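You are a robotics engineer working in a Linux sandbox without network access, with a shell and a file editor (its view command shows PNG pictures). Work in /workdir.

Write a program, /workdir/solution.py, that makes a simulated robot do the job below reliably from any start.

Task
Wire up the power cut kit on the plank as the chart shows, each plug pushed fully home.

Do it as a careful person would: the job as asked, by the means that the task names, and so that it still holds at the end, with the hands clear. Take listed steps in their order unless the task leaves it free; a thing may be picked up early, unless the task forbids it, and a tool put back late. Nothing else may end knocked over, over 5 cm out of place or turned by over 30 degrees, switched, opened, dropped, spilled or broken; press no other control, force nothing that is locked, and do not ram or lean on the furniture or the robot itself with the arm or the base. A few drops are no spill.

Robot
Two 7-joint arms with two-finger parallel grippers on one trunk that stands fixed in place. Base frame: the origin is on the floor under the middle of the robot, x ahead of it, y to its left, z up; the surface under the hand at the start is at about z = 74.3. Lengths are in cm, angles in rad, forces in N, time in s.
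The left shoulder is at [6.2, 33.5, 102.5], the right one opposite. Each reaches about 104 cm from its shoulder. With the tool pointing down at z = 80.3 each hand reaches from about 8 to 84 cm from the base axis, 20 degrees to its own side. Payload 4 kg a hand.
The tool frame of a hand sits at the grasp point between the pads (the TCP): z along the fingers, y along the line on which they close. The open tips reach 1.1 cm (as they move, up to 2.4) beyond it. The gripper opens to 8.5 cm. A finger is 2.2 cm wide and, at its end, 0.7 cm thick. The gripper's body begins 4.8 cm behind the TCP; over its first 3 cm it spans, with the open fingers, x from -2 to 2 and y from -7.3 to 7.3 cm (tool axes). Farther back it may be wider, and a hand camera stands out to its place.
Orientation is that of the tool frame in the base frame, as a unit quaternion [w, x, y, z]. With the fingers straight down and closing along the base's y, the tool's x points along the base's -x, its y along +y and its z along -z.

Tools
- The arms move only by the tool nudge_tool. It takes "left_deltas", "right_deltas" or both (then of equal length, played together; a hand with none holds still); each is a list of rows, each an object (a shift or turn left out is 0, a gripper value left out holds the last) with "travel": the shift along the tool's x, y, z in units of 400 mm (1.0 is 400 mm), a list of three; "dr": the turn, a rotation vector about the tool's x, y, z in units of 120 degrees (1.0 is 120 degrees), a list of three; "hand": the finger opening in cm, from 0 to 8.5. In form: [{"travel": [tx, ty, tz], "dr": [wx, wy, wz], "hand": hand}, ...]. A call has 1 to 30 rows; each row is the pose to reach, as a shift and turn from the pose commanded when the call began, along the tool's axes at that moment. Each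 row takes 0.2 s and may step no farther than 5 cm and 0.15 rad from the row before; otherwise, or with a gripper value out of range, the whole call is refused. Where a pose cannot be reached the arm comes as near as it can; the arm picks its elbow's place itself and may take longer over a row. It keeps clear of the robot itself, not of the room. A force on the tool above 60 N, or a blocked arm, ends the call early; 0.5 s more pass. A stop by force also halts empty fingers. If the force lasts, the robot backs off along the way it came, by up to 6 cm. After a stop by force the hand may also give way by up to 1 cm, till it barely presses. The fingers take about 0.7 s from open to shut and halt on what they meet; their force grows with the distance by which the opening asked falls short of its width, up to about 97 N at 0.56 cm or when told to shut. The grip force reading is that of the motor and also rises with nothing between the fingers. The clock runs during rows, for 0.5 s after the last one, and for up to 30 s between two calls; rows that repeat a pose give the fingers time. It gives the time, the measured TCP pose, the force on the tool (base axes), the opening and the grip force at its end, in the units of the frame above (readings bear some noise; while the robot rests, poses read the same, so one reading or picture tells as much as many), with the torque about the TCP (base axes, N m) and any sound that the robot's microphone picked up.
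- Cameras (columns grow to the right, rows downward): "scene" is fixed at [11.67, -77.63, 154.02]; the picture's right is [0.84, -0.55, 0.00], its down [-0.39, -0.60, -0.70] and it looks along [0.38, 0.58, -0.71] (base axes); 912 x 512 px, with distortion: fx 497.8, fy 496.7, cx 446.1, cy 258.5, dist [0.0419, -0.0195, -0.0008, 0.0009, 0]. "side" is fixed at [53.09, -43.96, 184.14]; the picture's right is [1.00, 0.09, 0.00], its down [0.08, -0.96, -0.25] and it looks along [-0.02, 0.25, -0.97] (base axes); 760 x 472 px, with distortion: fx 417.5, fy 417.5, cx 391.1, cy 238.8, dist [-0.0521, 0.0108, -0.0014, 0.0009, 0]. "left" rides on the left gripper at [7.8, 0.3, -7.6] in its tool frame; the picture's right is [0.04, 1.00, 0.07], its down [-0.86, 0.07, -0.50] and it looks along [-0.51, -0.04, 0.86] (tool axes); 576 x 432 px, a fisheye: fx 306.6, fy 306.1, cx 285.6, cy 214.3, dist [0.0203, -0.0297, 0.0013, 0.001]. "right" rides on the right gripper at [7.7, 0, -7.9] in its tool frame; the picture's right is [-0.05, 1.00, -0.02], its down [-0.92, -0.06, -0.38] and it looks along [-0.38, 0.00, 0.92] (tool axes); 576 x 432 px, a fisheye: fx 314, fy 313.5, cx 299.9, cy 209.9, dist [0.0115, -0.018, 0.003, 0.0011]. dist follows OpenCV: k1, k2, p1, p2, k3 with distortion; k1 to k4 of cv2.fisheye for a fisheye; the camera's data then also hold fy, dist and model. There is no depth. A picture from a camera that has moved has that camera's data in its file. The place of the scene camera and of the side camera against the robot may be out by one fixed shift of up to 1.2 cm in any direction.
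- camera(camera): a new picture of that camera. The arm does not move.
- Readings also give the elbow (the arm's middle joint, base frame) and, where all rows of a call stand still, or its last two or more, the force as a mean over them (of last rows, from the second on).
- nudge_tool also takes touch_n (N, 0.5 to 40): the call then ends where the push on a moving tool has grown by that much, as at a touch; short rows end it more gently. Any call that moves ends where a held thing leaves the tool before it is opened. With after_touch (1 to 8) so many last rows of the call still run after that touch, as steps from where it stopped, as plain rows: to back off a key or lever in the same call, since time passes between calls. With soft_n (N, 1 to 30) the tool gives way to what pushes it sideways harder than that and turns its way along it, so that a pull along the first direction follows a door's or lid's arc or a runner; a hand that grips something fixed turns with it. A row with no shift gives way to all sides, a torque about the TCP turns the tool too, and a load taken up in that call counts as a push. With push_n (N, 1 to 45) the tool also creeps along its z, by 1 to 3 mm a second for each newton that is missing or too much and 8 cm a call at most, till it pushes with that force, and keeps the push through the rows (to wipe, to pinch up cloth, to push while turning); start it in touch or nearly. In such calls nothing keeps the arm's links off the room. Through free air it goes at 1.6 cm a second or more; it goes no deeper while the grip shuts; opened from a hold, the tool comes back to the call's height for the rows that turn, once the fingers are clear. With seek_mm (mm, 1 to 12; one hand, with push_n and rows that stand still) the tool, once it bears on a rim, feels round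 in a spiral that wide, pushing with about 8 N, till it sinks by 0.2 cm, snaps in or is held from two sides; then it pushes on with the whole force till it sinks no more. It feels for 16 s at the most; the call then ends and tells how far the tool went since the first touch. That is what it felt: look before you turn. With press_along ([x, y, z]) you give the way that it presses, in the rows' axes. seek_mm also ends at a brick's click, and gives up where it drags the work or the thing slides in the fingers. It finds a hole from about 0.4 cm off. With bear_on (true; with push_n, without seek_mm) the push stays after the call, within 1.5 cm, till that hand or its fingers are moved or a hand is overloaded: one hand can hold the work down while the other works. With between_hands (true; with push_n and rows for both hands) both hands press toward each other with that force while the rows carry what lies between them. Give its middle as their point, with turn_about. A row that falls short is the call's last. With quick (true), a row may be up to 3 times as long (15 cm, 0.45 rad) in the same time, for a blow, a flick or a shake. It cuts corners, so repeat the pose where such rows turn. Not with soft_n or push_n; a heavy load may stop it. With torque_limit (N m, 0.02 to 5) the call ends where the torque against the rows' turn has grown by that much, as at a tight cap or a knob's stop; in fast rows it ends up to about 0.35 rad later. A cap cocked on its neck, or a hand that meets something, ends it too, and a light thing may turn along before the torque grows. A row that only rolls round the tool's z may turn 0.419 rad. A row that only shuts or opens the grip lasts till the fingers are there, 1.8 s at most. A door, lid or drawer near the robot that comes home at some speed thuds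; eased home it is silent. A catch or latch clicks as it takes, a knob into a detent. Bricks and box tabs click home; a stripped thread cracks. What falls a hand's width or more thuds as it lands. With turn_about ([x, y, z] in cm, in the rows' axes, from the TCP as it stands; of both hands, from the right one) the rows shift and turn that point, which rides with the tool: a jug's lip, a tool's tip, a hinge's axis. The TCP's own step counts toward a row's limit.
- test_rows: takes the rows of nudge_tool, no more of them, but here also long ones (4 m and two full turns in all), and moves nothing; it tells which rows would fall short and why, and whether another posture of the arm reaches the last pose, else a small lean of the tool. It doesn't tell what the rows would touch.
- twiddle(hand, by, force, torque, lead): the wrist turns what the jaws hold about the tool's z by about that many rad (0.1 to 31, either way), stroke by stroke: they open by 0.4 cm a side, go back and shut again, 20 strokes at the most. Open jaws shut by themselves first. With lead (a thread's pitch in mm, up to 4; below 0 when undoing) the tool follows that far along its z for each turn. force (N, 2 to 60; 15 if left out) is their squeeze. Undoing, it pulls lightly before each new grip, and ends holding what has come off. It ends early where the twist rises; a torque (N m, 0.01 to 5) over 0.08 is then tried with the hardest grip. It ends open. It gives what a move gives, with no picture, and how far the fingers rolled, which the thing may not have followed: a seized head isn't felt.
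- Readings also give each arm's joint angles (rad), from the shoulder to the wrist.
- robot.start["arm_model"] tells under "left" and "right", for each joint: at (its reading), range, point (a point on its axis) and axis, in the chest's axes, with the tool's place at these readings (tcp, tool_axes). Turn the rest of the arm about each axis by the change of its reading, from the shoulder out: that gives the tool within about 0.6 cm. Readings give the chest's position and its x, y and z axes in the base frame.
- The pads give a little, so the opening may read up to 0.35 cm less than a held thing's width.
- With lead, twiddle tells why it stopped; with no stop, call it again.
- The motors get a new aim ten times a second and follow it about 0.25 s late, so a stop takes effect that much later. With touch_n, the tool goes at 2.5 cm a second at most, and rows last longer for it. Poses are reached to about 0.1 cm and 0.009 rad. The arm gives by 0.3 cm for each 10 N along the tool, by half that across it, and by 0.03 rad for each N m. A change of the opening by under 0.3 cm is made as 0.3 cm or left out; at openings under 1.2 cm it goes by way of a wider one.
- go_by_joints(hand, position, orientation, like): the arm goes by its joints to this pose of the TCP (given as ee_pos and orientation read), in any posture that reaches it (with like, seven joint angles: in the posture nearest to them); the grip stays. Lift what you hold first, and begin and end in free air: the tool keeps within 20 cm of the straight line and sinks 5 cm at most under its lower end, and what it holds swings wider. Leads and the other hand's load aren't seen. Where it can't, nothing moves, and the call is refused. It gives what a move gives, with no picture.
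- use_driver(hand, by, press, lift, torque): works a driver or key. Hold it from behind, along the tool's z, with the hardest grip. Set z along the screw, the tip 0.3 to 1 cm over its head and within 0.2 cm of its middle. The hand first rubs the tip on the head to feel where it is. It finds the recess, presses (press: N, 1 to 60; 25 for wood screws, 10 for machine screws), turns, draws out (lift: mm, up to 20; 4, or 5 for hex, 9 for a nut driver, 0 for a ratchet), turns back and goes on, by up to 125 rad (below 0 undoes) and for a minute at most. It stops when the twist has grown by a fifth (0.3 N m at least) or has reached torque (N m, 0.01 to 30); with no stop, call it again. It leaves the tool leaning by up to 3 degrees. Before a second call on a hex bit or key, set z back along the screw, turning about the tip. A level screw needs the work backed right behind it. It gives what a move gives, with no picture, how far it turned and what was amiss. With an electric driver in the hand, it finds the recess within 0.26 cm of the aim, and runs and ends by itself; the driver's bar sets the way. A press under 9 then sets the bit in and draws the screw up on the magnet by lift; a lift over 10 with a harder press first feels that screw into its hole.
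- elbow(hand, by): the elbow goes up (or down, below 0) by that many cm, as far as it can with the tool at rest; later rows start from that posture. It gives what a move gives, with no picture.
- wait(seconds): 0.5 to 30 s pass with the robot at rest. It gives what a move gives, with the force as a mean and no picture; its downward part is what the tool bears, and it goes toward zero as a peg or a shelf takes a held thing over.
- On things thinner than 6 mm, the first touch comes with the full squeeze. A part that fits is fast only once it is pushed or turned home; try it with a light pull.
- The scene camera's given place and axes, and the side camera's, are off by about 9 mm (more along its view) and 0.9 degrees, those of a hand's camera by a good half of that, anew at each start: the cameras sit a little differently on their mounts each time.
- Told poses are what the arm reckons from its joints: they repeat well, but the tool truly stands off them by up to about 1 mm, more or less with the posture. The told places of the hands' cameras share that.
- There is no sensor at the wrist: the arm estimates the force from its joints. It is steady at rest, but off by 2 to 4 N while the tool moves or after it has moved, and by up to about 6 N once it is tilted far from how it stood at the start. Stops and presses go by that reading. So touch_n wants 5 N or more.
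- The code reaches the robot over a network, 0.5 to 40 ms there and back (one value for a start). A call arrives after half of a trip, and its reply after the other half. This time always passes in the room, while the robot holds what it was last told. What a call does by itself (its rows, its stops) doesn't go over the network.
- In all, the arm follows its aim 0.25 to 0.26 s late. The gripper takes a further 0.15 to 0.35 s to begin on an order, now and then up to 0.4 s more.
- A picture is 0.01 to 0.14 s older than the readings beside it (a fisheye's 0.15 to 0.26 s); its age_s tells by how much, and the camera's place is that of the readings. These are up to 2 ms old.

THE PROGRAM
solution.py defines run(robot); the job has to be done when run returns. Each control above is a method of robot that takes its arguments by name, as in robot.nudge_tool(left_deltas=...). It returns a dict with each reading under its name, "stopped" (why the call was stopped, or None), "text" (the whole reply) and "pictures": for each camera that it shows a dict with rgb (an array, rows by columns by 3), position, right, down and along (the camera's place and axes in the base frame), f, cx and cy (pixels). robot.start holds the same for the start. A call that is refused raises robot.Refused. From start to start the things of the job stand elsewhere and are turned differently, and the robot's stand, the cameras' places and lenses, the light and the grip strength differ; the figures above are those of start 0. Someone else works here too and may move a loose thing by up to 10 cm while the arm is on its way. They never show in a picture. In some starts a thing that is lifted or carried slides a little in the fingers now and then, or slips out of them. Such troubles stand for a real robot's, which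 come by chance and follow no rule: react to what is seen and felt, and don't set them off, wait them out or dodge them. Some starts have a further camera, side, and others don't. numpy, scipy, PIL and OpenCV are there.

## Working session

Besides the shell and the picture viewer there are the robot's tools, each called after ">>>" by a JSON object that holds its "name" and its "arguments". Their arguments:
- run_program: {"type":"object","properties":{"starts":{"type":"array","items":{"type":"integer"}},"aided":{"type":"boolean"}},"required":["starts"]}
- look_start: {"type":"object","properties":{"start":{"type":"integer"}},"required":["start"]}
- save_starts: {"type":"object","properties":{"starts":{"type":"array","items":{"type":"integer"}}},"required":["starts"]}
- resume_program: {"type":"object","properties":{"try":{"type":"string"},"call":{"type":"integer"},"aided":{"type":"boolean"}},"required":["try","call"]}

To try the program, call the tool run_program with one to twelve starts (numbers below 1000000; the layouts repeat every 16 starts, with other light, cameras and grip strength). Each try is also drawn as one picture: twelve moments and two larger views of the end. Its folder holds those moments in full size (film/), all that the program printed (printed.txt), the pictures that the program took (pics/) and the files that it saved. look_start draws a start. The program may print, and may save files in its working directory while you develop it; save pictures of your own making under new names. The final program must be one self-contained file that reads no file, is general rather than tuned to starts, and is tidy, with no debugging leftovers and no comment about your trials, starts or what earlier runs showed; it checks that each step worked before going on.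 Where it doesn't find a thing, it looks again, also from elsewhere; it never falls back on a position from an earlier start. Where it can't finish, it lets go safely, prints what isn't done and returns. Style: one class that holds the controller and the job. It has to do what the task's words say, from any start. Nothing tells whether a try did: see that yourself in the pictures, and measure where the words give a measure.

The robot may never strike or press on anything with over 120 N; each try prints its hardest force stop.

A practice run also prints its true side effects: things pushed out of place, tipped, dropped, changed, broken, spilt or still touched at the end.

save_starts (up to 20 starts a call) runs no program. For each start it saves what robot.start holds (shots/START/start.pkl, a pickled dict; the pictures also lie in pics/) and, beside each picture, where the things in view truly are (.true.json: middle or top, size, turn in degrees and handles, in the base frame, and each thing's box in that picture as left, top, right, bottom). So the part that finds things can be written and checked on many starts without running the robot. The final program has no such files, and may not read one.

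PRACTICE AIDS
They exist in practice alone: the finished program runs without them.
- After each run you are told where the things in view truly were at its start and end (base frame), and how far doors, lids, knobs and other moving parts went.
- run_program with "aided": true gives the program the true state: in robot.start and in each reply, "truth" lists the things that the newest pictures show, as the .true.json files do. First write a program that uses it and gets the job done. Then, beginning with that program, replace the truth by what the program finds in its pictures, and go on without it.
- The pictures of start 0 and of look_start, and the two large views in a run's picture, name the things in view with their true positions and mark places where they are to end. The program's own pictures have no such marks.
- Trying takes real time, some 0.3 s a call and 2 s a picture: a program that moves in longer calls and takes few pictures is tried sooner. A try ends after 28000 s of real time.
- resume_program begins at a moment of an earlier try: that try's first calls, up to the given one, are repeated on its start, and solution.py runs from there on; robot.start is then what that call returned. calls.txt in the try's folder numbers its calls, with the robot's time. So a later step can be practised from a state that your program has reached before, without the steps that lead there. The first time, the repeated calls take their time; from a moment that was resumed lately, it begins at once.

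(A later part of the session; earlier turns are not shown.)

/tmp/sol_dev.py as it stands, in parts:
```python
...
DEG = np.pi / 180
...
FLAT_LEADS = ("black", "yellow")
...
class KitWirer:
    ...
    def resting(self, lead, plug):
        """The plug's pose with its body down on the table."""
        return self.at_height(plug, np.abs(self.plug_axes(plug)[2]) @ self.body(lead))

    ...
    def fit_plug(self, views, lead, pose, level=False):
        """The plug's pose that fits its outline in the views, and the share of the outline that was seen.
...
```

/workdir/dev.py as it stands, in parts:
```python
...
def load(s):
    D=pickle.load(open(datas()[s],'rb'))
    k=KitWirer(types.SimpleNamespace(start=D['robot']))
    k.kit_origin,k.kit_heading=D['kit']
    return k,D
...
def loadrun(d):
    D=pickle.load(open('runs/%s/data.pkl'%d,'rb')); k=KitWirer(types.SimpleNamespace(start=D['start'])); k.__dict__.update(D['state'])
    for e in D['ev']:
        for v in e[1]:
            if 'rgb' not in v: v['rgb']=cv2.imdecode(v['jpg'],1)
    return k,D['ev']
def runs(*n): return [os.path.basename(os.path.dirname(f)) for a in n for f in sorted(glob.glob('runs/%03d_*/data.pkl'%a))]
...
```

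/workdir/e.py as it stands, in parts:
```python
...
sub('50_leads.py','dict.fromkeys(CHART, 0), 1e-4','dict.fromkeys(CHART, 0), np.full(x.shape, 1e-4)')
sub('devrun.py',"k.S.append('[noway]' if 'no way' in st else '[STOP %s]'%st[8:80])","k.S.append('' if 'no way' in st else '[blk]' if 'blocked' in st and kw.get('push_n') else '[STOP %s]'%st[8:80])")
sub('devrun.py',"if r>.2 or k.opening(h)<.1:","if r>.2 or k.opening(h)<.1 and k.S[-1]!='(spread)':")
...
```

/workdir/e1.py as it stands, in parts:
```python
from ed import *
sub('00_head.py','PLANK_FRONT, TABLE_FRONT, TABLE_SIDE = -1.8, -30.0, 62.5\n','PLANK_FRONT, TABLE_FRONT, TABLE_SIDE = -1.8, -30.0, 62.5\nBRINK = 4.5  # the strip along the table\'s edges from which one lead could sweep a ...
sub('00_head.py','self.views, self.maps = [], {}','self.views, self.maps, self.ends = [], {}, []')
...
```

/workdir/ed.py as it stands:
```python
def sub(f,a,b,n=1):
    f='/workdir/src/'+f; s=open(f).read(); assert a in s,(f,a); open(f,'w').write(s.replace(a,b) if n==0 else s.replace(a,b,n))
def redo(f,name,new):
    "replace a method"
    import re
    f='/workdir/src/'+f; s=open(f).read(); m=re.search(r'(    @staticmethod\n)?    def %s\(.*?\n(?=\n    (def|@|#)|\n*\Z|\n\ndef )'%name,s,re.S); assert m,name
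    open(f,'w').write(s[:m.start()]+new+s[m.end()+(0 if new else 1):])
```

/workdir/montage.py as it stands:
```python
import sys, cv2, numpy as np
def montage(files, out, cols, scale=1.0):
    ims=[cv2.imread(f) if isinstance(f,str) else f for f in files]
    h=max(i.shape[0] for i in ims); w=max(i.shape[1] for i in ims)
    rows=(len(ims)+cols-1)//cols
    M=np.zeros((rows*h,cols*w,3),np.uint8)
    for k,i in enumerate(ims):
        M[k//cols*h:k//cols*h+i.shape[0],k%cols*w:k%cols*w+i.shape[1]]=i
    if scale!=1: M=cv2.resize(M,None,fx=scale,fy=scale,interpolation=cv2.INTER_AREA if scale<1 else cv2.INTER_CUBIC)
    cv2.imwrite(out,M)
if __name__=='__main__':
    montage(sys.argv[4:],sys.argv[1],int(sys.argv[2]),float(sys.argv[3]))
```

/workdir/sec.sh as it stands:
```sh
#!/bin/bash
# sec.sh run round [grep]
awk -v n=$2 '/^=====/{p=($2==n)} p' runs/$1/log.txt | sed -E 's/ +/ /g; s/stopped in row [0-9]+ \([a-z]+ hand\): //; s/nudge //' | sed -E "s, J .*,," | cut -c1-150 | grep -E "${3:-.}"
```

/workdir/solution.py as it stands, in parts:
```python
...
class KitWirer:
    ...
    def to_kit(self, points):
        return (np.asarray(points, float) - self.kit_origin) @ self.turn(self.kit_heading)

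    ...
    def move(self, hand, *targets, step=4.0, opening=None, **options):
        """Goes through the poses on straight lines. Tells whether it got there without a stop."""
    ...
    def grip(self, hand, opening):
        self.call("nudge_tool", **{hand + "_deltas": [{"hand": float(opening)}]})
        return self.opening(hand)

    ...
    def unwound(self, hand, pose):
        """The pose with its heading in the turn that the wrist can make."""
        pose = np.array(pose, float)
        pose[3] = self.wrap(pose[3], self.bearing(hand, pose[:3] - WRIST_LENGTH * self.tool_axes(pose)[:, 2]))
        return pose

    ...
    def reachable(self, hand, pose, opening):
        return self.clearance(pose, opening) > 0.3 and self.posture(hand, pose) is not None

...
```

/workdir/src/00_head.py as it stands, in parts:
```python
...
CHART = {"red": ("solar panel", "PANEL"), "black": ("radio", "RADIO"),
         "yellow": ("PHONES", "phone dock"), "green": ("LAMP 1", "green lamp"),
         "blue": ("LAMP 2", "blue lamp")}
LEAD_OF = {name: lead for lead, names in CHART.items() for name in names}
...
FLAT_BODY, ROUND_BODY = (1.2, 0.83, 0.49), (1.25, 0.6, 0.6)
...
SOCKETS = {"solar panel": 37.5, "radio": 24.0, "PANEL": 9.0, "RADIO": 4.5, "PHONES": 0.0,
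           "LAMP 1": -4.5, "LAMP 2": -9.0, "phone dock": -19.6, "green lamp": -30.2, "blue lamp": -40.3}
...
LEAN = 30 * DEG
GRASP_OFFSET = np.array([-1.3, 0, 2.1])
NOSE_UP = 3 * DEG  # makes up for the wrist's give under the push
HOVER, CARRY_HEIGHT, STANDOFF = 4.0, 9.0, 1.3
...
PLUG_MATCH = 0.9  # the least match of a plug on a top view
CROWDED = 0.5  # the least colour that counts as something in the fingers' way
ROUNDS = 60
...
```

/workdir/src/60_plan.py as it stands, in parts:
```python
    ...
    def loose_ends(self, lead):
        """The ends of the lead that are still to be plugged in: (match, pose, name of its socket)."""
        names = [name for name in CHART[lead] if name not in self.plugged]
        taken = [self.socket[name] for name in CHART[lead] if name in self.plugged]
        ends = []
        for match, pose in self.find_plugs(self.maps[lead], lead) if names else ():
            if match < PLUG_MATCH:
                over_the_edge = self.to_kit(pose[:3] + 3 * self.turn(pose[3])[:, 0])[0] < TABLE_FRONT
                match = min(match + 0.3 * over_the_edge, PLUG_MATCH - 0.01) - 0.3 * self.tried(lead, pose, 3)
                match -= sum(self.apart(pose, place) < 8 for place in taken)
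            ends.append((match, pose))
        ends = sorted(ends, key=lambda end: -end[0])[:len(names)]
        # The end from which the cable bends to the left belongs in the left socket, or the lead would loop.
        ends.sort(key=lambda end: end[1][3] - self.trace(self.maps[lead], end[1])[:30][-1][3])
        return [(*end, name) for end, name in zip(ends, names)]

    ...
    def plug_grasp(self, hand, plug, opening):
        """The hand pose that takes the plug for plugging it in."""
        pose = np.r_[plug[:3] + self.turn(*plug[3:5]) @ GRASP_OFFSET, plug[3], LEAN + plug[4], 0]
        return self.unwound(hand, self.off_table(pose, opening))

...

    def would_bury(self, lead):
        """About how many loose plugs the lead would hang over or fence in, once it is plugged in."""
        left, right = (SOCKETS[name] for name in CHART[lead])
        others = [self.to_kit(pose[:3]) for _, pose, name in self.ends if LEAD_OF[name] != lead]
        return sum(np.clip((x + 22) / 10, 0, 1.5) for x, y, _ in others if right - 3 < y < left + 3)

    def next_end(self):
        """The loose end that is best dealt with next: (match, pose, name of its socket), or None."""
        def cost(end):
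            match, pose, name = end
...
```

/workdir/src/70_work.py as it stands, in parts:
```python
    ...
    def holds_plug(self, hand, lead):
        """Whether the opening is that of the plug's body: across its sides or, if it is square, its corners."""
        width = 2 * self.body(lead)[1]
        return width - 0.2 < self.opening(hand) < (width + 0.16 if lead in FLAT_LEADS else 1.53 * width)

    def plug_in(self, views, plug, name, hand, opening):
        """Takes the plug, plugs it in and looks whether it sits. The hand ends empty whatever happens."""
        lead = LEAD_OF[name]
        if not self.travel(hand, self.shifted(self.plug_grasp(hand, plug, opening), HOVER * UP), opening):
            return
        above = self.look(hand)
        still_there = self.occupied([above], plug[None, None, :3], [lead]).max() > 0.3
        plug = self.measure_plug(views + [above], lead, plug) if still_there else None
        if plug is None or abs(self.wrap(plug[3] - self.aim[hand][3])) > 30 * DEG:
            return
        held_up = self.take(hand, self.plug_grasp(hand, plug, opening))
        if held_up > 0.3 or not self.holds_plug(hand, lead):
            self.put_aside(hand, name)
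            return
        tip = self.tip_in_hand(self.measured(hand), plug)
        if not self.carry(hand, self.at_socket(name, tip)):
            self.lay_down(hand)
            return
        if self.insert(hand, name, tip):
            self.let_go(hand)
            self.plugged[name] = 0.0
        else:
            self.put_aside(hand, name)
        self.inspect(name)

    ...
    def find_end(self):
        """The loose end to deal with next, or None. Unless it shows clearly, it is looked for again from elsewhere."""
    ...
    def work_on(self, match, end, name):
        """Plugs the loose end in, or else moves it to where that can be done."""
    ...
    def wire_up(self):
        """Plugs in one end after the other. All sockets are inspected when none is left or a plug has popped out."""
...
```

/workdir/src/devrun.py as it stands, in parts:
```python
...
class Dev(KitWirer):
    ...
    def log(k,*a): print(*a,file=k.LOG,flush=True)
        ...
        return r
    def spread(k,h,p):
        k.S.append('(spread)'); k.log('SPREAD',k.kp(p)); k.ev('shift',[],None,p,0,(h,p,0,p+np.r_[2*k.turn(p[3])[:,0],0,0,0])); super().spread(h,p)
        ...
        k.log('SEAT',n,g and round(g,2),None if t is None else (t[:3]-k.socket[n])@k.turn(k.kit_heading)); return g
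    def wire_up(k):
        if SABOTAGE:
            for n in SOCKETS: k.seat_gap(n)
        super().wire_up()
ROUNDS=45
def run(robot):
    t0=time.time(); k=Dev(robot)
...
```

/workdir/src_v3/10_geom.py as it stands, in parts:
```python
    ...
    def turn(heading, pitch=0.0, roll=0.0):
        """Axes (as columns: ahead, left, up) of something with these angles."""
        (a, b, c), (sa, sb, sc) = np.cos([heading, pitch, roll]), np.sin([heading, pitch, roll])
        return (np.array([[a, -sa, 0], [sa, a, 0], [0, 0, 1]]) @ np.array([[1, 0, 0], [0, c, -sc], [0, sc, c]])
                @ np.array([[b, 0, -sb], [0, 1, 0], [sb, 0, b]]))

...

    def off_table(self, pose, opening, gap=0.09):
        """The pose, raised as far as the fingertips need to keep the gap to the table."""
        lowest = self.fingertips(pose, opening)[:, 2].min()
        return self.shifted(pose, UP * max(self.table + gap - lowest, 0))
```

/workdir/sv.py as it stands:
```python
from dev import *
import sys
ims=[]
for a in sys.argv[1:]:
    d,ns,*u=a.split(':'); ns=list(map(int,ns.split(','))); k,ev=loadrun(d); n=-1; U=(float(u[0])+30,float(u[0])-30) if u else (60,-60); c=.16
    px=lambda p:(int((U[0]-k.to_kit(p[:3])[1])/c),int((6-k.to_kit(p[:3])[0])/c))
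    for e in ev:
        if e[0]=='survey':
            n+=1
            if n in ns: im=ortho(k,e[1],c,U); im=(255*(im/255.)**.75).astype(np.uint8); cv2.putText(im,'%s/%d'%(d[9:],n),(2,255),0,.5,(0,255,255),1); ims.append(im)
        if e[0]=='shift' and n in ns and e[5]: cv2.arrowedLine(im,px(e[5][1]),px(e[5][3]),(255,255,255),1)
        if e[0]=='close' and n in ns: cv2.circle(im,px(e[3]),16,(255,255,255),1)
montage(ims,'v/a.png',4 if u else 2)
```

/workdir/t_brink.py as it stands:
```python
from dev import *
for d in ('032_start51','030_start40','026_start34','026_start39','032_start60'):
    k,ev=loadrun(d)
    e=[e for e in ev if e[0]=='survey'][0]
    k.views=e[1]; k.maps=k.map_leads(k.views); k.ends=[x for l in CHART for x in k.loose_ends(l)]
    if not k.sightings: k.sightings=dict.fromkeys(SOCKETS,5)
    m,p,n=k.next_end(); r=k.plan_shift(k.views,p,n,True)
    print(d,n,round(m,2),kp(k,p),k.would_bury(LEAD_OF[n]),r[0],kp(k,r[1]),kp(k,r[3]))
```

View /workdir/v/a.png

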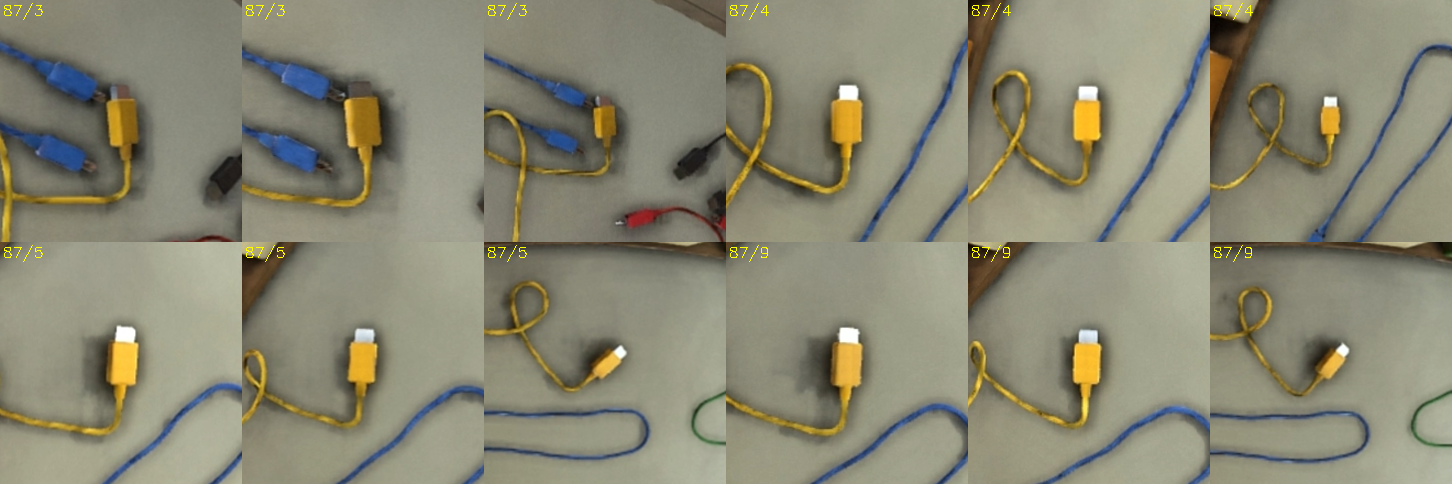

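```bash
cd /workdir && cat > t_roll.py <<'E'
from dev import *
from multiprocessing import Pool
def one(d):
    k,ev=loadrun(d); out=[]
    L=open('runs/%s/log.txt'%d).read().split('\n'); takes=[]
    for i,l in enumerate(L):
        if l.startswith('FIT'):
            t=None
            for m in L[i+1:]:
                if m.startswith(('=====','SHIFT','SPREAD')): break
                if m.startswith('TAKE'): t=float(m.split()[2]); break
            takes.append(t)
    for e,t in zip([e for e in ev if e[0]=='close'],takes):
        _,V,lead,g,p=e
        if lead not in FLAT_LEADS or (t is None and p is not None): continue
        lying=k.resting(lead,np.r_[(g if p is None else p)[:4],0,0])
        lying,s0=k.fit_plug(V,lead,lying,level=True)
        R=[k.fit_plug(V,lead,k.resting(lead,np.r_[lying[:5],r*DEG])) for r in (0,-25,25)]
        out.append((d,lead,len(V),t,s0,[(q[5]/DEG,s,q[4]/DEG,q[2]-k.resting(lead,q)[2]) for q,s in R]))
        for v in V: v.pop('leads',None)
    return out
if __name__=='__main__':
    with Pool(2) as p: R=sum(p.map(one,runs(32,34),1),[])
    pickle.dump(R,open('/tmp/roll.pkl','wb'))
E
OMP_NUM_THREADS=1 python3 t_roll.py; python3 - <<'E'
import pickle,numpy as np
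R=pickle.load(open('/tmp/roll.pkl','rb'))
for lead in ('yellow','black'):
    ok=[r for r in R if r[1]==lead and r[3] and r[3]<1.75 and r[2]==4]
    print(lead,'good grips: roll from 0',sorted(round(r[5][0][0]) for r in ok))
    print(lead,'best of 3 (roll,gain)',sorted((round(max(r[5],key=lambda x:x[1])[0]),int(100*(max(x[1] for x in r[5])-r[4]))) for r in ok))
for r in R:
    if r[3] is None and r[0]!='034_start86' or r[3] and r[3]>=1.75 and r[2]==4: print(r[0][9:],r[1][0],r[2],r[3],'%.2f'%r[4],' | '.join('%3.0f %.2f p%2.0f %.1f'%x for x in r[5]))
E
python3 sv.py 034_start83:10,11,12,13,14,16,18,19:25
```

```text
yellow good grips: roll from 0 [-7, -5, -5, -4, -4, -3, -3, -2, -1, -1, 0, 0, 0, 0, 1, 1, 1, 1, 2, 2, 3, 3, 4, 6, 6, 6, 6, 7, 8, 9, 13, 20]
yellow best of 3 (roll,gain) [(-37, 1), (-12, 1), (-8, 0), (-5, 3), (-5, 3), (-4, 0), (-4, 2), (-3, 1), (-3, 18), (-2, 5), (0, 0), (0, 1), (1, 0), (1, 0), (1, 1), (2, 1), (3, 1), (4, 0), (4, 0), (4, 1), (4, 1), (6, 0), (6, 4), (6, 4), (7, 1), (8, 0), (8, 6), (9, 3), (11, 7), (13, 4), (20, 11), (20, 13)]
black good grips: roll from 0 [-13, -9, -8, -7, -6, -5, -4, -2, -2, -1, -1, -1, 0, 0, 0, 0, 0, 1, 1, 2, 2, 3, 3, 5, 5, 5, 6, 6, 8, 12, 14]
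black best of 3 (roll,gain) [(-16, 7), (-9, 2), (-8, 9), (-7, 4), (-6, 2), (-5, 3), (-4, 4), (-2, 0), (-2, 0), (-1, 0), (-1, 1), (-1, 3), (0, 0), (0, 0), (0, 1), (1, 0), (1, 0), (1, 0), (1, 0), (2, 1), (2, 5), (2, 7), (3, 1), (5, 0), (5, 4), (6, 1), (6, 2), (6, 2), (8, 5), (12, 12), (16, 5)]
54 b 3 None 0.43   8 0.50 p 0 -0.0 | -42 0.59 p 1 -0.6 |  -3 0.47 p-1 -0.0
54 b 3 None 0.48 -34 0.50 p 2 -0.0 | -20 0.50 p 2 -0.0 |  42 0.47 p 2 -0.0
54 b 3 None 0.17 -65 0.39 p 2 0.2 | -65 0.40 p 2 0.1 |  22 0.37 p 2 0.7
54 b 3 None 0.25  -1 0.26 p 0 -0.0 | -23 0.36 p-4 -0.0 |  88 0.48 p-1 -0.0
54 b 3 None 0.28  -7 0.38 p16 -0.0 | -24 0.35 p10 0.0 |  37 0.43 p 7 -0.0
54 b 3 None 0.28  -1 0.27 p13 -0.0 | -23 0.34 p25 -0.6 |  21 0.38 p24 -0.5
57 b 4 1.75 0.82  -4 0.84 p-0 0.1 |  -4 0.84 p 0 0.2 |  -4 0.84 p 0 0.2
62 b 3 None 0.41  -1 0.42 p-0 -0.0 |  -1 0.42 p-0 -0.0 |  14 0.42 p-1 -0.1
63 b 3 None 0.27   1 0.32 p 1 -0.0 |   0 0.28 p 2 -0.0 |   2 0.40 p39 -0.0
63 b 3 None 0.32   0 0.46 p 0 -0.0 | -18 0.41 p-3 -0.0 |  47 0.61 p 7 -0.3
63 b 3 None 0.40   0 0.41 p 0 -0.0 | -50 0.59 p-2 -0.0 |   4 0.43 p19 -0.0
63 b 3 None 0.37   6 0.43 p 5 0.0 |  -3 0.46 p 7 0.1 |  14 0.43 p 5 -0.0
75 b 4 1.8 0.68  -1 0.68 p 0 -0.1 |  -1 0.68 p 0 -0.1 |  59 0.60 p-1 0.0
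87 y 4 1.88 0.78  -4 0.79 p-1 -0.1 |  -4 0.79 p-1 -0.1 |  19 0.81 p-1 -0.0
87 y 4 1.88 0.85  -8 0.86 p-1 0.2 |  -9 0.86 p-1 0.2 |  19 0.85 p-1 -0.0
87 y 4 1.83 0.81   4 0.85 p-2 0.2 |   4 0.85 p-3 0.2 |   4 0.85 p-3 0.2
87 y 4 1.83 0.81   8 0.84 p-1 0.2 |   2 0.85 p-2 0.3 |   2 0.84 p-2 0.3
87 y 4 1.83 0.83   8 0.87 p-1 0.2 |  -7 0.84 p-0 0.3 |   8 0.87 p-1 0.2
87 y 4 1.83 0.82   5 0.84 p-2 0.2 |   7 0.86 p-2 0.2 |   3 0.85 p-2 0.3
87 y 4 1.88 0.78  14 0.84 p-0 0.1 |  -6 0.79 p-0 0.3 |  14 0.84 p-1 0.1
87 y 4 1.88 0.86   6 0.88 p-2 0.2 |   5 0.88 p-2 0.2 |   7 0.86 p-2 0.2
87 y 4 1.88 0.79  12 0.83 p-2 0.1 |  -4 0.80 p-2 0.3 |  13 0.83 p-2 0.1
87 y 4 1.88 0.76  10 0.79 p-2 0.2 |  10 0.79 p-2 0.2 |  10 0.79 p-2 0.2
87 y 4 1.88 0.77  13 0.81 p-1 0.1 |  -5 0.77 p-2 0.4 |  14 0.81 p-1 0.1
87 y 4 1.88 0.87  -6 0.86 p-0 0.3 |   2 0.86 p 0 0.3 |   7 0.85 p-0 0.2
87 y 4 1.88 0.78  15 0.84 p-2 0.0 |  -8 0.79 p-4 0.2 |  15 0.83 p-3 0.0
87 y 4 1.88 0.76  15 0.80 p-1 0.0 |  -5 0.77 p 0 0.3 |  15 0.80 p-1 0.0
87 y 4 1.88 0.81  16 0.85 p-2 0.0 |  -6 0.83 p-1 0.3 |  37 0.88 p-2 -0.1
87 y 4 1.88 0.74  26 0.84 p-1 -0.0 | -22 0.77 p-2 0.0 |  34 0.86 p-1 -0.1
87 y 4 1.88 0.86   8 0.89 p-4 0.1 |  -7 0.87 p-4 0.2 |   8 0.89 p-3 0.2
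87 y 4 1.88 0.86  -7 0.88 p-2 0.2 |  -7 0.87 p-2 0.2 |  11 0.88 p-3 0.1
87 y 4 1.88 0.84   9 0.88 p-4 0.1 |  -8 0.85 p-1 0.2 |  10 0.88 p-5 0.0
```

View /workdir/v/a.png

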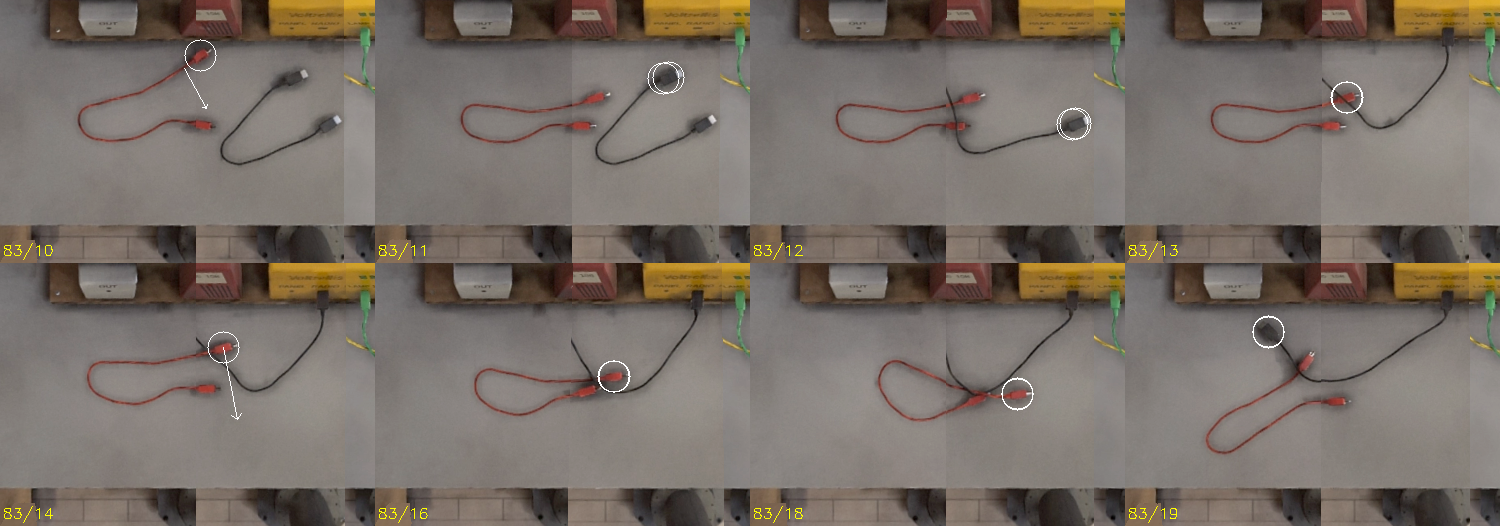

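```bash
cd /workdir && python3 sv.py 034_start87:2,3,4,9,11,23,25,28,31,33,35,36,37,38,39:-8; grep -n "=====" runs/034_start87/log.txt | sed -n '4,5p;36,45p' | cut -c1-80; awk '$2>398 && $2<406' runs/034_start87/calls.txt; grep -n "plug_grasp\|tip_in_hand\|self.width" src/[0-9]*.py | cut -c1-170
```

```text
111:===== 3 phone dock 1.29 [ -17.85    4.7     0.49 -157.5     0.      0.  ]
132:===== 4 phone dock 1.31 [-11.7  -10.     0.49 -67.5    0.     0.  ]
924:===== 35 phone dock 1.28 [-17.55 -16.15   0.49 -60.     0.     0.  ]
947:===== 36 phone dock 1.21 [ -9.   -22.3    0.49 -37.5    0.     0.  ]
967:===== 37 phone dock 1.28 [-11.7  -23.2    0.49 -60.     0.     0.  ]
989:===== 38 phone dock 1.24 [-17.4  -11.35   0.49 -52.5    0.     0.  ]
201 401.3 s nudge_tool
202 404.2 s nudge_tool
203 405.4 s wait
204 405.4 s camera
src/60_plan.py:56:    def plug_grasp(self, hand, plug, opening):
src/60_plan.py:61:    def tip_in_hand(self, pose, plug):
src/60_plan.py:66:        width = self.width(LEAD_OF[name], plug)
src/60_plan.py:68:            grasp = self.plug_grasp(hand, plug, width)
src/60_plan.py:69:            way = [grasp, *self.carry_way(grasp, self.at_socket(name, self.tip_in_hand(grasp, plug)))]
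src/60_plan.py:98:            width, left = self.width(lead, plug), np.r_[self.turn(plug[3])[:, 1], 0, 0, 0]
src/70_work.py:8:        hands.sort(key=lambda hand: self.posture(hand, self.plug_grasp(hand, plug, 2)) is None)
src/70_work.py:186:        if not self.travel(hand, self.shifted(self.plug_grasp(hand, plug, opening), HOVER * UP), opening):
src/70_work.py:193:        held_up = self.take(hand, self.plug_grasp(hand, plug, opening))
src/70_work.py:197:        tip = self.tip_in_hand(self.measured(hand), plug)
src/70_work.py:215:        grasp = self.plug_grasp(hand, plug, 2.8)
src/70_work.py:222:                    self.push_home(hand, name, self.tip_in_hand(grasp, plug), free)
```

View /workdir/v/a.png

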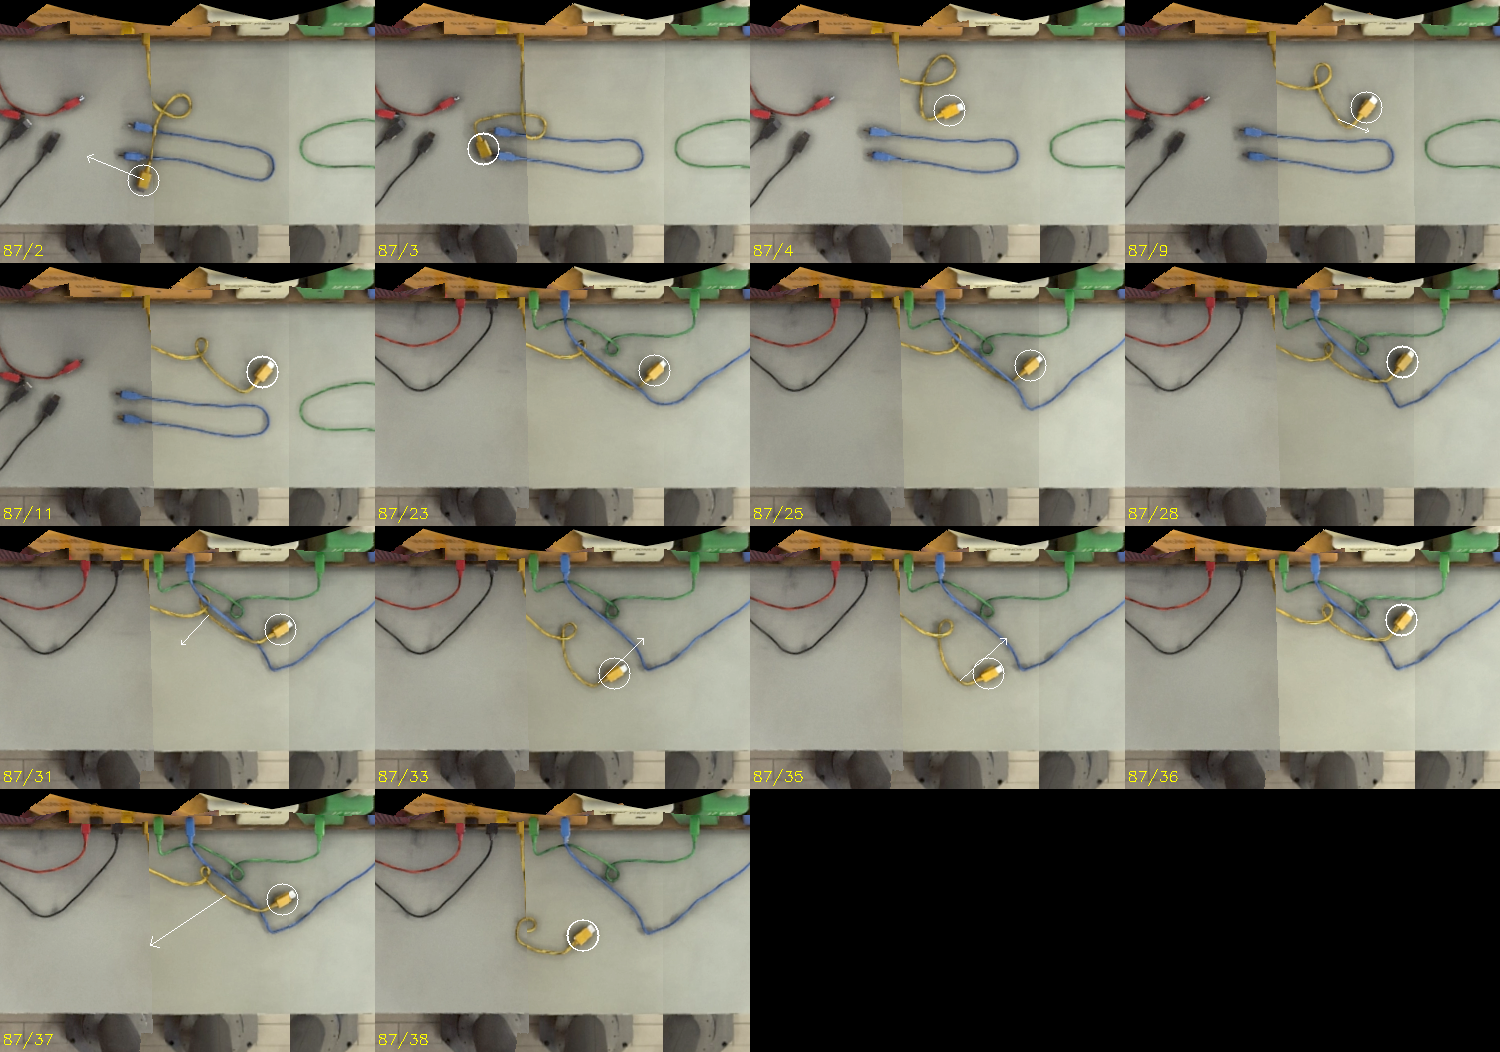

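```bash
cd /workdir && cat > e2.py <<'E'
from ed import *
sub('00_head.py',"NOSE_UP = 3 * DEG","CANT = 17 * DEG  # about how far a twisted cable rolls a flat plug off its face\nNOSE_UP = 3 * DEG")
redo('60_plan.py','plug_grasp','''    def plug_grasp(self, hand, plug, opening, cant=0.0):
        """The hand pose that takes the plug for plugging it in."""
        pose = np.r_[plug[:3] + self.turn(*plug[3:5], cant) @ GRASP_OFFSET, plug[3], LEAN + plug[4], cant]
        return self.unwound(hand, self.off_table(pose, opening, 0 if cant else 0.09))
''')
sub('10_geom.py','opening, gap=0.09):','opening, gap):')
sub('70_work.py','''    def plug_in(self''','''    def grip_anew(self, hand, lead, plug):
        """Rolls the hand either way round a flat plug that it holds by the corners. Gives the plug's pose."""
        opening = self.opening(hand) + 0.5
        for cant in np.array([CANT, -CANT]) * (-1) ** len(self.setbacks[lead]):
            plug = max(plug, self.resting(lead, np.r_[plug[:5], cant]), key=lambda pose: pose[2])
            grasp = self.plug_grasp(hand, plug, opening, cant)
            if not self.holds_plug(hand, lead) and self.reachable(hand, grasp, opening):
                self.grip(hand, opening)
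                self.move(hand, grasp, step=0.3, touch_n=7)
                self.grip(hand, 0)
        return plug

    def plug_in(self''')
sub('70_work.py','''        if held_up > 0.3 or not self.holds_plug(hand, lead):
''','''        if held_up < 0.3 and lead in FLAT_LEADS and 0.16 <= self.opening(hand) - 2 * FLAT_BODY[1] < 0.35:
            plug = self.grip_anew(hand, lead, plug)
        if held_up > 0.3 or not self.holds_plug(hand, lead):
''')
sub('devrun.py','''    def spread(k,h,p):''','''    def grip_anew(k,h,l,p):
        a=k.opening(h); r=super().grip_anew(h,l,p); k.S.append('anew%.2f>%.2f,'%(a,k.opening(h))); return r
    def spread(k,h,p):''')
sub('devrun.py','''    def wire_up(k):
''','''    def wire_up(k):
        if k.robot.start['clock']>0:
            k.plugged=dict.fromkeys(DONE,0.)
            for i in range(NRES): k.work_on(*k.find_end())
            return
''')
sub('devrun.py','ROUNDS=45',"ROUNDS=45; DONE=['PHONES']; NRES=2")
E
python3 e2.py; grep -n "off_table(" src/[0-9]*.py | cut -c1-170; cat src/[0-9]*.py src/devrun.py > solution.py
```

```text
src/10_geom.py:75:    def off_table(self, pose, opening, gap):
src/60_plan.py:59:        return self.unwound(hand, self.off_table(pose, opening, 0 if cant else 0.09))
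src/60_plan.py:123:                grasp = self.unwound(hand, self.off_table(grasp, opening, min(gap, 0) if slant else gap))
src/60_plan.py:146:            pose = self.unwound(hand, self.off_table(fold + [0, 0, 0, back, 0, 0], 0, 0))
src/70_work.py:49:            below = self.off_table(pose, 3, 0.6)
src/70_work.py:59:            tipped = [self.off_table(np.r_[goal[:4], 0, roll], 2, 1.0) for roll in rolls]
src/70_work.py:69:        self.put_at(hand, LEAD_OF[name], self.off_table(np.r_[spot[:4], LEAN, 0], 3, 0.5))
```

>>> {"name": "resume_program", "arguments": {"try": "034_start87", "call": 203, "aided": true}}

```text
start 87: the program crashed; ended at 403 s after 0 calls; force stops 0; side effects: none; picture: runs/035_start87/film.png
truly, at the start (base frame, cm): red lead middle [58.1, 41.6, 75.2]; red plug middle [54.0, 37.3, 75.6], turned 173.0 degrees; red plug middle [56.7, 27.9, 75.6], turned -144.0 degrees; black lead middle [35.5, 41.7, 75.0]; black plug middle [40.1, 31.9, 75.4], turned -122.0 degrees; black plug middle [44.8, 37.9, 75.4], turned -139.0 degrees; yellow lead middle [46.0, 4.4, 75.4]; yellow plug middle [40.9, 13.0, 75.4], turned 21.0 degrees; yellow plug middle [45.4, 14.8, 75.4], turned 11.0 degrees; green lead middle [54.4, -17.3, 75.2]; green plug middle [49.0, -29.1, 75.6], turned 139.0 degrees; green plug middle [55.5, -25.5, 75.6], turned 124.0 degrees; blue lead middle [50.7, 4.3, 75.2]; blue plug middle [49.4, 17.5, 75.6], turned 5.0 degrees; blue plug middle [54.1, 16.5, 75.6], turned -11.0 degrees
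truly, at the end (base frame, cm): red lead middle [58.1, 41.6, 75.2]; red plug middle [54.0, 37.3, 75.6], turned 173.0 degrees; red plug middle [56.7, 27.9, 75.6], turned -144.0 degrees; black lead middle [42.8, 38.7, 75.2]; black plug middle [49.9, 30.6, 75.4], turned -117.0 degrees; black plug middle [51.8, 35.5, 75.4], turned -133.0 degrees; yellow lead middle [61.8, 12.0, 76.4]; yellow plug middle [67.2, 18.4, 79.6], turned -83.0 degrees; yellow plug middle [57.7, 7.7, 75.7], turned -152.0 degrees; green lead middle [54.4, -17.3, 75.2]; green plug middle [49.0, -29.1, 75.6], turned 139.0 degrees; green plug middle [55.5, -25.5, 75.6], turned 124.0 degrees; blue lead middle [50.8, 4.3, 75.2]; blue plug middle [49.4, 17.5, 75.6], turned 2.0 degrees; blue plug middle [54.2, 16.5, 75.6], turned -7.0 degrees
Traceback (most recent call last):
  File "solution.py", line 1377, in run
    t0=time.time(); k=Dev(robot)
                      ~~~^^^^^^^
  File "solution.py", line 1294, in __init__
    super().__init__(robot)
    ~~~~~~~~~~~~~~~~^^^^^^^
  File "solution.py", line 97, in __init__
    picture = robot.start["pictures"][hand]
              ~~~~~~~~~~~~~~~~~~~~~~~^^^^^^
KeyError: 'left'
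```

```bash
cd /workdir && python3 - <<'E'
from ed import *
sub('devrun.py',"    t0=time.time(); k=Dev(robot)","    if robot.start['clock']>0: robot.start['pictures']={c:robot.camera(camera=c)['pictures'][c] for c in ('left','right','scene')}\n    t0=time.time(); k=Dev(robot)")
E
cat src/[0-9]*.py src/devrun.py > solution.py
```

```text
(no output)
```

>>> {"name": "resume_program", "arguments": {"try": "034_start87", "call": 203, "aided": true}}

```text
start 87: the program ran to its end; ended at 732 s after 185 calls; force stops 0; side effects: none; picture: runs/036_start87/film.png
truly, at the start (base frame, cm): red lead middle [58.1, 41.6, 75.2]; red plug middle [54.0, 37.3, 75.6], turned 173.0 degrees; red plug middle [56.7, 27.9, 75.6], turned -144.0 degrees; black lead middle [35.5, 41.7, 75.0]; black plug middle [40.1, 31.9, 75.4], turned -122.0 degrees; black plug middle [44.8, 37.9, 75.4], turned -139.0 degrees; yellow lead middle [46.0, 4.4, 75.4]; yellow plug middle [40.9, 13.0, 75.4], turned 21.0 degrees; yellow plug middle [45.4, 14.8, 75.4], turned 11.0 degrees; green lead middle [54.4, -17.3, 75.2]; green plug middle [49.0, -29.1, 75.6], turned 139.0 degrees; green plug middle [55.5, -25.5, 75.6], turned 124.0 degrees; blue lead middle [50.7, 4.3, 75.2]; blue plug middle [49.4, 17.5, 75.6], turned 5.0 degrees; blue plug middle [54.1, 16.5, 75.6], turned -11.0 degrees
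truly, at the end (base frame, cm): red lead middle [58.1, 41.6, 75.2]; red plug middle [54.0, 37.3, 75.6], turned 173.0 degrees; red plug middle [56.7, 27.9, 75.6], turned -144.0 degrees; black lead middle [42.8, 38.7, 75.2]; black plug middle [49.9, 30.6, 75.4], turned -117.0 degrees; black plug middle [51.8, 35.5, 75.4], turned -133.0 degrees; yellow lead middle [64.9, 8.2, 78.5]; yellow plug middle [67.2, 18.4, 79.6], turned -83.0 degrees; yellow plug middle [69.3, -0.9, 79.5], turned -84.0 degrees; green lead middle [54.4, -17.3, 75.2]; green plug middle [49.0, -29.1, 75.6], turned 139.0 degrees; green plug middle [55.5, -25.5, 75.6], turned 124.0 degrees; blue lead middle [50.8, 4.3, 75.2]; blue plug middle [49.4, 17.5, 75.6], turned 2.0 degrees; blue plug middle [54.2, 16.5, 75.6], turned -7.0 degrees
Not done: the red lead is not home in the socket solar panel.
Not done: the black lead is not home in the socket radio.
Not done: the red lead is not home in the socket PANEL.
Not done: the black lead is not home in the socket RADIO.
Not done: the green lead is not home in the socket LAMP 1.
Not done: the blue lead is not home in the socket LAMP 2.
Not done: the green lead is not home in the socket green lamp.
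Not done: the blue lead is not home in the socket blue lamp.
 phone:anew1.88>1.65,01[blk]2[blk]3FAIL,aside1.65, phone:anew1.83>1.65,0. 319
```

```bash
cd /workdir && ./sec.sh 036_start87 0 | sed -n '/FIT 4/,$p' | head -42 | cut -c1-110; echo; ./sec.sh 036_start87 1 | sed -n '/FIT 4/,$p' | grep -v "^ [lr] .* 8\.[45]" | head -18 | cut -c1-110
```

```text
FIT 4 [-11.83 -9.64 0.76 -67.78 -0.01 -0.01] true [-11.81 -9.67 0.72 -68.17 0. 0. ]
 l [-12.36 -8.42 4.38 -67.69 30.19 0.03] [ 0. 0.6 -0.2] 2.64 555.6
 l [-12.33 -8.44 2.87 -67.7 30.34 -0.01] [-0.2 0.1 0.6] 2.64 557.2
 l [-12.33 -8.44 2.87 -67.71 30.24 -0.06] [-0.2 0.1 0.8] 1.88 558.5
TAKE 0.02 1.88
 l [-12.33 -8.44 2.87 -67.71 30.24 -0.06] [-0.2 0.1 0.7] 2.41 559.6
 l [-12.87 -8.65 3.06 -67.91 29.9 16.91] [0.2 0.1 0.6] 2.41 560.9
 l [-12.87 -8.64 3.06 -67.89 29.85 17.01] [0.4 0.2 0.9] 1.65 562.2
 l [ -4.87 -19.47 6.81 0.03 33.06 -0.05] [ 0.2 0.6 -0.2] 1.65 573.5
HELD phone dock tip err [ 0.03 -0.03 -0.03] [-0.17 3. ]
 l [ -3.87 -19.58 6.82 -0. 32.91 -0.15] [-0.3 -0.8 0.2] 1.65 577.3
 l [ -3.22 -19.53 7.02 0.24 31.3 0.35] [-18. 2. -0.1] 1.65 581.0 18
ROCK 18 [0.36 0.03 0.08]
 l [ -3.28 -19.48 6.92 -0.33 32.91 -0.05] [-1.4 -2.5 -2.4] 1.65 581.8
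 l [ -3.29 -19.51 6.92 -0.16 32.92 0.13] [-2.1 -0.4 -1.1] 1.65 582.5
 l [ -3.08 -19.54 7.18 0.06 28.42 0.31] [-26.7 1.3 4.9] 1.65 586.3 27
ROCK 27 [0.39 0.01 0.07]
 l [ -3.17 -19.52 7.05 -0.26 30.52 -0.07] [-22. -1.2 -3. ] 1.65 587.0
 l [ -3.22 -19.48 6.95 -0.4 32.18 -0.24] [-10.4 -3. -1.1] 1.65 587.8
 l [ -3.26 -19.48 6.9 -0.39 33.04 -0.28] [-0.8 -1.6 -0.3] 1.65 588.5
 l [ -2.77 -19.53 7.54 -0.09 20.81 0.75] [-5.7 -0.1 0.8] 1.65 592.3 36 the arm was blocked; the commanded pose
ROCK 36 [ 0.34 0.03 -0.01]
 l [ -2.81 -19.52 7.56 -0.2 21.26 0.75] [ 1.5 -0.6 -0.1] 1.65 593.0
 l [ -3.55 -19.48 6.69 -0.2 32.46 0.41] [-0.4 0.1 0.1] 1.65 594.1
 l [ -2.99 -19.55 7.06 0.07 26.18 0.55] [-4. 0.2 1.8] 1.65 597.2 44 the arm was blocked; the commanded pose is
ROCK 44 [ 0.37 0. -0.19]
 l [ -3. -19.56 7.06 0.04 26.45 0.9 ] [ 1.9 -1.7 -0.5] 1.65 597.9
 l [ -3.62 -19.73 6.89 0.1 26.35 1.12] [-0.2 -0.8 0.4] 1.65 599.0
 l [ -4.08 -19.77 6.87 0.1 26.35 1.12] [ 0.1 1.1 -0.2] 1.65 600.2
 l [-11.15 -20.02 3.09 0.05 30.06 -0.25] [ 1.5 -0.4 0.2] 1.65 608.3
 l [-11.14 -20. 3.09 0.05 30.06 -0.25] [ 1.5 -0.4 0.1] 2.67 609.4
 l [-13.17 -20.06 7.67 -0.06 30.04 -0.22] [1.2 0.5 0. ] 2.67 612.0
 l [-13.11 -20.01 16.04 0.08 29.93 -0.13] [0.8 1.2 0. ] 2.67 615.8
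 l [-28.88 32.14 34.05 -6.29 0.11 -0.23] [ 1. -0.1 0.1] 2.67 619.2
 go_by l [-28.87 32.22 33.96 -6.17 -0.23 -0.11] [ 0.9 0. -0.5] 2.67 623.7
 r [ -7.95 -16.69 14.38 0.16 11.67 -15.33] [ 1.8 -1.2 0.6] 8.53 627.0
 r [ -7.92 -22.15 14.41 0.06 11.85 15.21] [ 1.1 -0.8 -0.4] 8.53 629.9
SEAT phone dock None [-10.07 1.82 -3.93]
 r [-18.48 -11.92 27.42 0.26 9.08 -0.05] [ 2.4 -0.1 -0.6] 8.53 633.1
 r [-18.27 -35.91 27.43 0.28 9.09 0.18] [ 0.5 -0.8 -0.3] 8.53 636.3
 r [-38.97 -62.1 33.99 -6.29 0. -0.11] [ 2.9 -1.2 -0.1] 8.53 640.1
 l [-19.21 12.49 26.6 0.14 8.84 -0.14] [ 0.1 -1.2 -0.6] 8.47 642.0

FIT 4 [-10.14 -17.72 0.81 -42.49 0. 0.03] true [-10.06 -17.7 0.72 -42.17 0. 0. ]
 r [-11.08 -16.85 4.31 -42.48 29.67 -0.15] [ 1.6 -0.1 1.1] 2.64 668.2
 r [-11.09 -16.82 2.88 -42.46 29.64 -0.04] [ 0.9 -0.8 0.6] 2.64 669.7
 r [-11.1 -16.82 2.89 -42.38 30.13 -0.03] [ 0.8 -0.7 0.2] 1.83 671.0
TAKE -0.02 1.83
 r [-11.1 -16.82 2.9 -42.38 30.13 -0.03] [ 0.8 -0.7 0.2] 2.35 672.5
 r [-10.66 -16.36 3.05 -42.42 29.89 -16.99] [ 1.5 -1.3 1.6] 2.35 673.6
 r [-10.56 -16.26 3.63 -42.54 30.11 -16.79] [ 1.1 -0.7 8.6] 0.99 674.9
 r [-10.59 -16.28 3.62 -42.58 30.15 -16.89] [ 1.3 -1.2 1.5] 2.32 676.4
 r [-11.5 -17.27 3.03 -42.58 30.13 17.09] [ 1.4 -0.2 -0.4] 2.32 678.1
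 r [-11.5 -17.24 3.04 -42.58 30.13 17.09] [ 1.3 -0.2 -0.5] 1.65 679.4
 r [ -4.96 -19.53 6.74 -0. 32.91 -0.15] [ 0. -0.6 1.1] 1.65 687.0
HELD phone dock tip err [-0.2 0.03 -0.12] [-0.17 3. ]
 elbow r [ -4.94 -19.49 6.75 -0. 32.91 -0.15] [1. 0.1 0.3] 1.65 690.3
 r [ -3.82 -19.53 6.75 -0. 32.8 -0.14] [0.2 0.1 0.2] 1.65 692.8
 r [ -2.43 -19.44 7.03 0.16 31.23 -0.34] [-16.6 -6.4 -2.7] 1.65 696.5 18 snap
ROCK 18 [1.14 0.08 0.15]
 r [ -2.49 -19.48 6.97 0.11 32.43 -0.16] [-0.7 3.1 -1.9] 1.65 697.3
```

```bash
cd /workdir && grep "=====" runs/034_start86/log.txt | grep -i radio | sed -E 's/ +/ /g; s/=====//; s/ 0.49//; s/ 0\. 0\. *\]//' | tr '\n' ';' | cut -c1-1500; echo; echo; grep "=====" runs/02[5-9]*/log.txt runs/03[0-4]*/log.txt | grep -v start86 | sed -E 's/ +/ /g; s/runs.//; s/.log.txt:=====//' | awk -F'[' '{n=split($1,a," "); if (a[n]<0.9) print}' | sed -E 's/ 0\. 0\. *\]//; s/_start/:/' | tr '\n' ';'
```

```text
 1 RADIO 0.79 [ -4.2 -9.25 127.5; 5 RADIO 0.71 [-13.5 -37.45 -75.; 12 RADIO 0.32 [ -7.5 -18.25 -60.; 14 radio 0.05 [-10.65 -15.25 -60.; 16 radio -0.11 [-10.65 -13.75 -82.5; 18 radio -0.15 [-10.65 -14.05 -90.; 20 radio -0.48 [-10.8 -13.45 75.; 22 radio -0.8 [-10.8 -13.9 -82.5; 24 radio -0.79 [-10.8 -13.9 -82.5; 26 radio -1.07 [-10.65 -13.45 75.; 28 radio -1.37 [-10.8 -13.9 -82.5; 30 radio -1.69 [-10.65 -13.3 75.; 32 radio -1.98 [-10.8 -13.9 -75.; 34 radio -2.3 [-10.95 -14.05 -60.; 36 radio -2.5 [-10.8 -13.45 75.; 38 radio -2.88 [-10.65 -13.6 75.; 40 radio -3.23 [-10.8 -13.6 75.; 42 radio -3.5 [-10.65 -13.9 -82.5; 44 radio -3.8 [-10.65 -13.9 -82.5; 46 radio -4.09 [-10.95 -13.75 -60.; 48 radio -4.39 [-10.65 -13.45 75.; 50 radio -4.69 [-10.95 -14.05 -60.; 52 radio -4.98 [-10.65 -13.3 75.; 54 radio -5.28 [-10.65 -13.75 75.; 56 RADIO -6.0 [-11.7 -11.8 105.; 58 radio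 -5.91 [-10.65 -13.6 75.; 60 radio -6.19 [-10.95 -14.05 -60.; 62 radio -6.45 [-10.8 -13.45 75.; 64 radio -6.79 [-10.65 -13.9 -82.5; 66 radio -6.79 [-10.65 -13.15 75.; 68 radio -7.37 [-10.65 -13.45 75.; 70 radio -7.4 [-10.65 -13.15 75.; 72 radio -8.0 [-10.8 -13.9 -82.5; 74 radio -8.29 [-10.65 -13.9 -90.; 76 radio -8.57 [-10.65 -13.45 75.; 78 radio -8.91 [-10.8 -13.6 75.; 80 radio -9.16 [-10.65 -13.3 75.; 82 radio -9.5 [-10.65 -13.45 75.;


026:33 13 radio 0.75 [-9.75 3.2 0.49 -7.5;026:35 22 LAMP 2 0.89 [ -28.65 1.55 0.6 -165.;026:35 24 LAMP 2 0.88 [ -28.95 -2.65 0.6 -157.5;030:22 4 radio 0.85 [-27.75 19.1 0.49 150.;030:46 10 radio 0.76 [ -8.85 -0.55 0.49 -82.5;030:46 12 radio 0.53 [ -8.85 -0.55 0.49 -82.5;032:54 21 blue lamp 0.62 [ -14.7 -8.35 0.6 -112.5;032:63 16 blue lamp 0.58 [ -3.75 -11.2 0.6 -82.5;032:63 20 blue lamp 0.47 [ -8.85 -18.85 0.6 -142.5;032:63 32 blue lamp 0.42 [ -9.6 -10.9 0.6 52.5;032:63 34 blue lamp 0.47 [-18.9 -21.55 0.6 157.5;
```

```bash
cd /workdir && cat > e3.py <<'E'
from ed import *
sub('00_head.py',"CROWDED = 0.5","HOPELESS = -1.0  # the match, marked down for each fruitless try, at which a doubtful end is given up\nCROWDED = 0.5")
sub('60_plan.py','''            ends.append((match, pose))
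''','''            if match > HOPELESS:
                ends.append((match, pose))
''')
redo('60_plan.py','would_bury','''    def would_bury(self, lead):
        """About how many loose plugs the lead would hang over or fence in, once it is plugged in.

        They count more under the black lead, which is hard to see and to keep the fingers off."""
        left, right = (SOCKETS[name] for name in CHART[lead])
        others = [self.to_kit(pose[:3]) for _, pose, name in self.ends if LEAD_OF[name] != lead]
        count = sum(np.clip((x + 22) / 10, 0, 1.5) for x, y, _ in others if right - 3 < y < left + 3)
        return count * (1.5 if lead == "black" else 1)
''')
E
python3 e3.py; cat src/[0-9]*.py | awk 'length>120'; cat src/[0-9]*.py src/devrun.py > solution.py; python3 t_brink.py | cut -c1-100
```

```text
032_start51 PHONES 1.2 [-28.35  -7.6    0.49 135.     0.     0.  ] 2.9349999999999996 right [-28.35 
030_start40 RADIO 1.27 [-28.65  17.3    0.49 -97.5    0.     0.  ] 2.527499999999999 left [-28.65  1
026_start34 RADIO 1.23 [ -27.3    18.65    0.49 -112.5     0.      0.  ] 2.0549999999999997 left [ -
026_start39 PHONES 1.26 [-27.9   -2.5    0.49 112.5    0.     0.  ] 1.04 left [-27.9  -2.5   2.5 112
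032_start60 green lamp 1.17 [ -25.8  -30.1    0.6 -127.5    0.     0. ] 4.6499999999999995 right [ -
```

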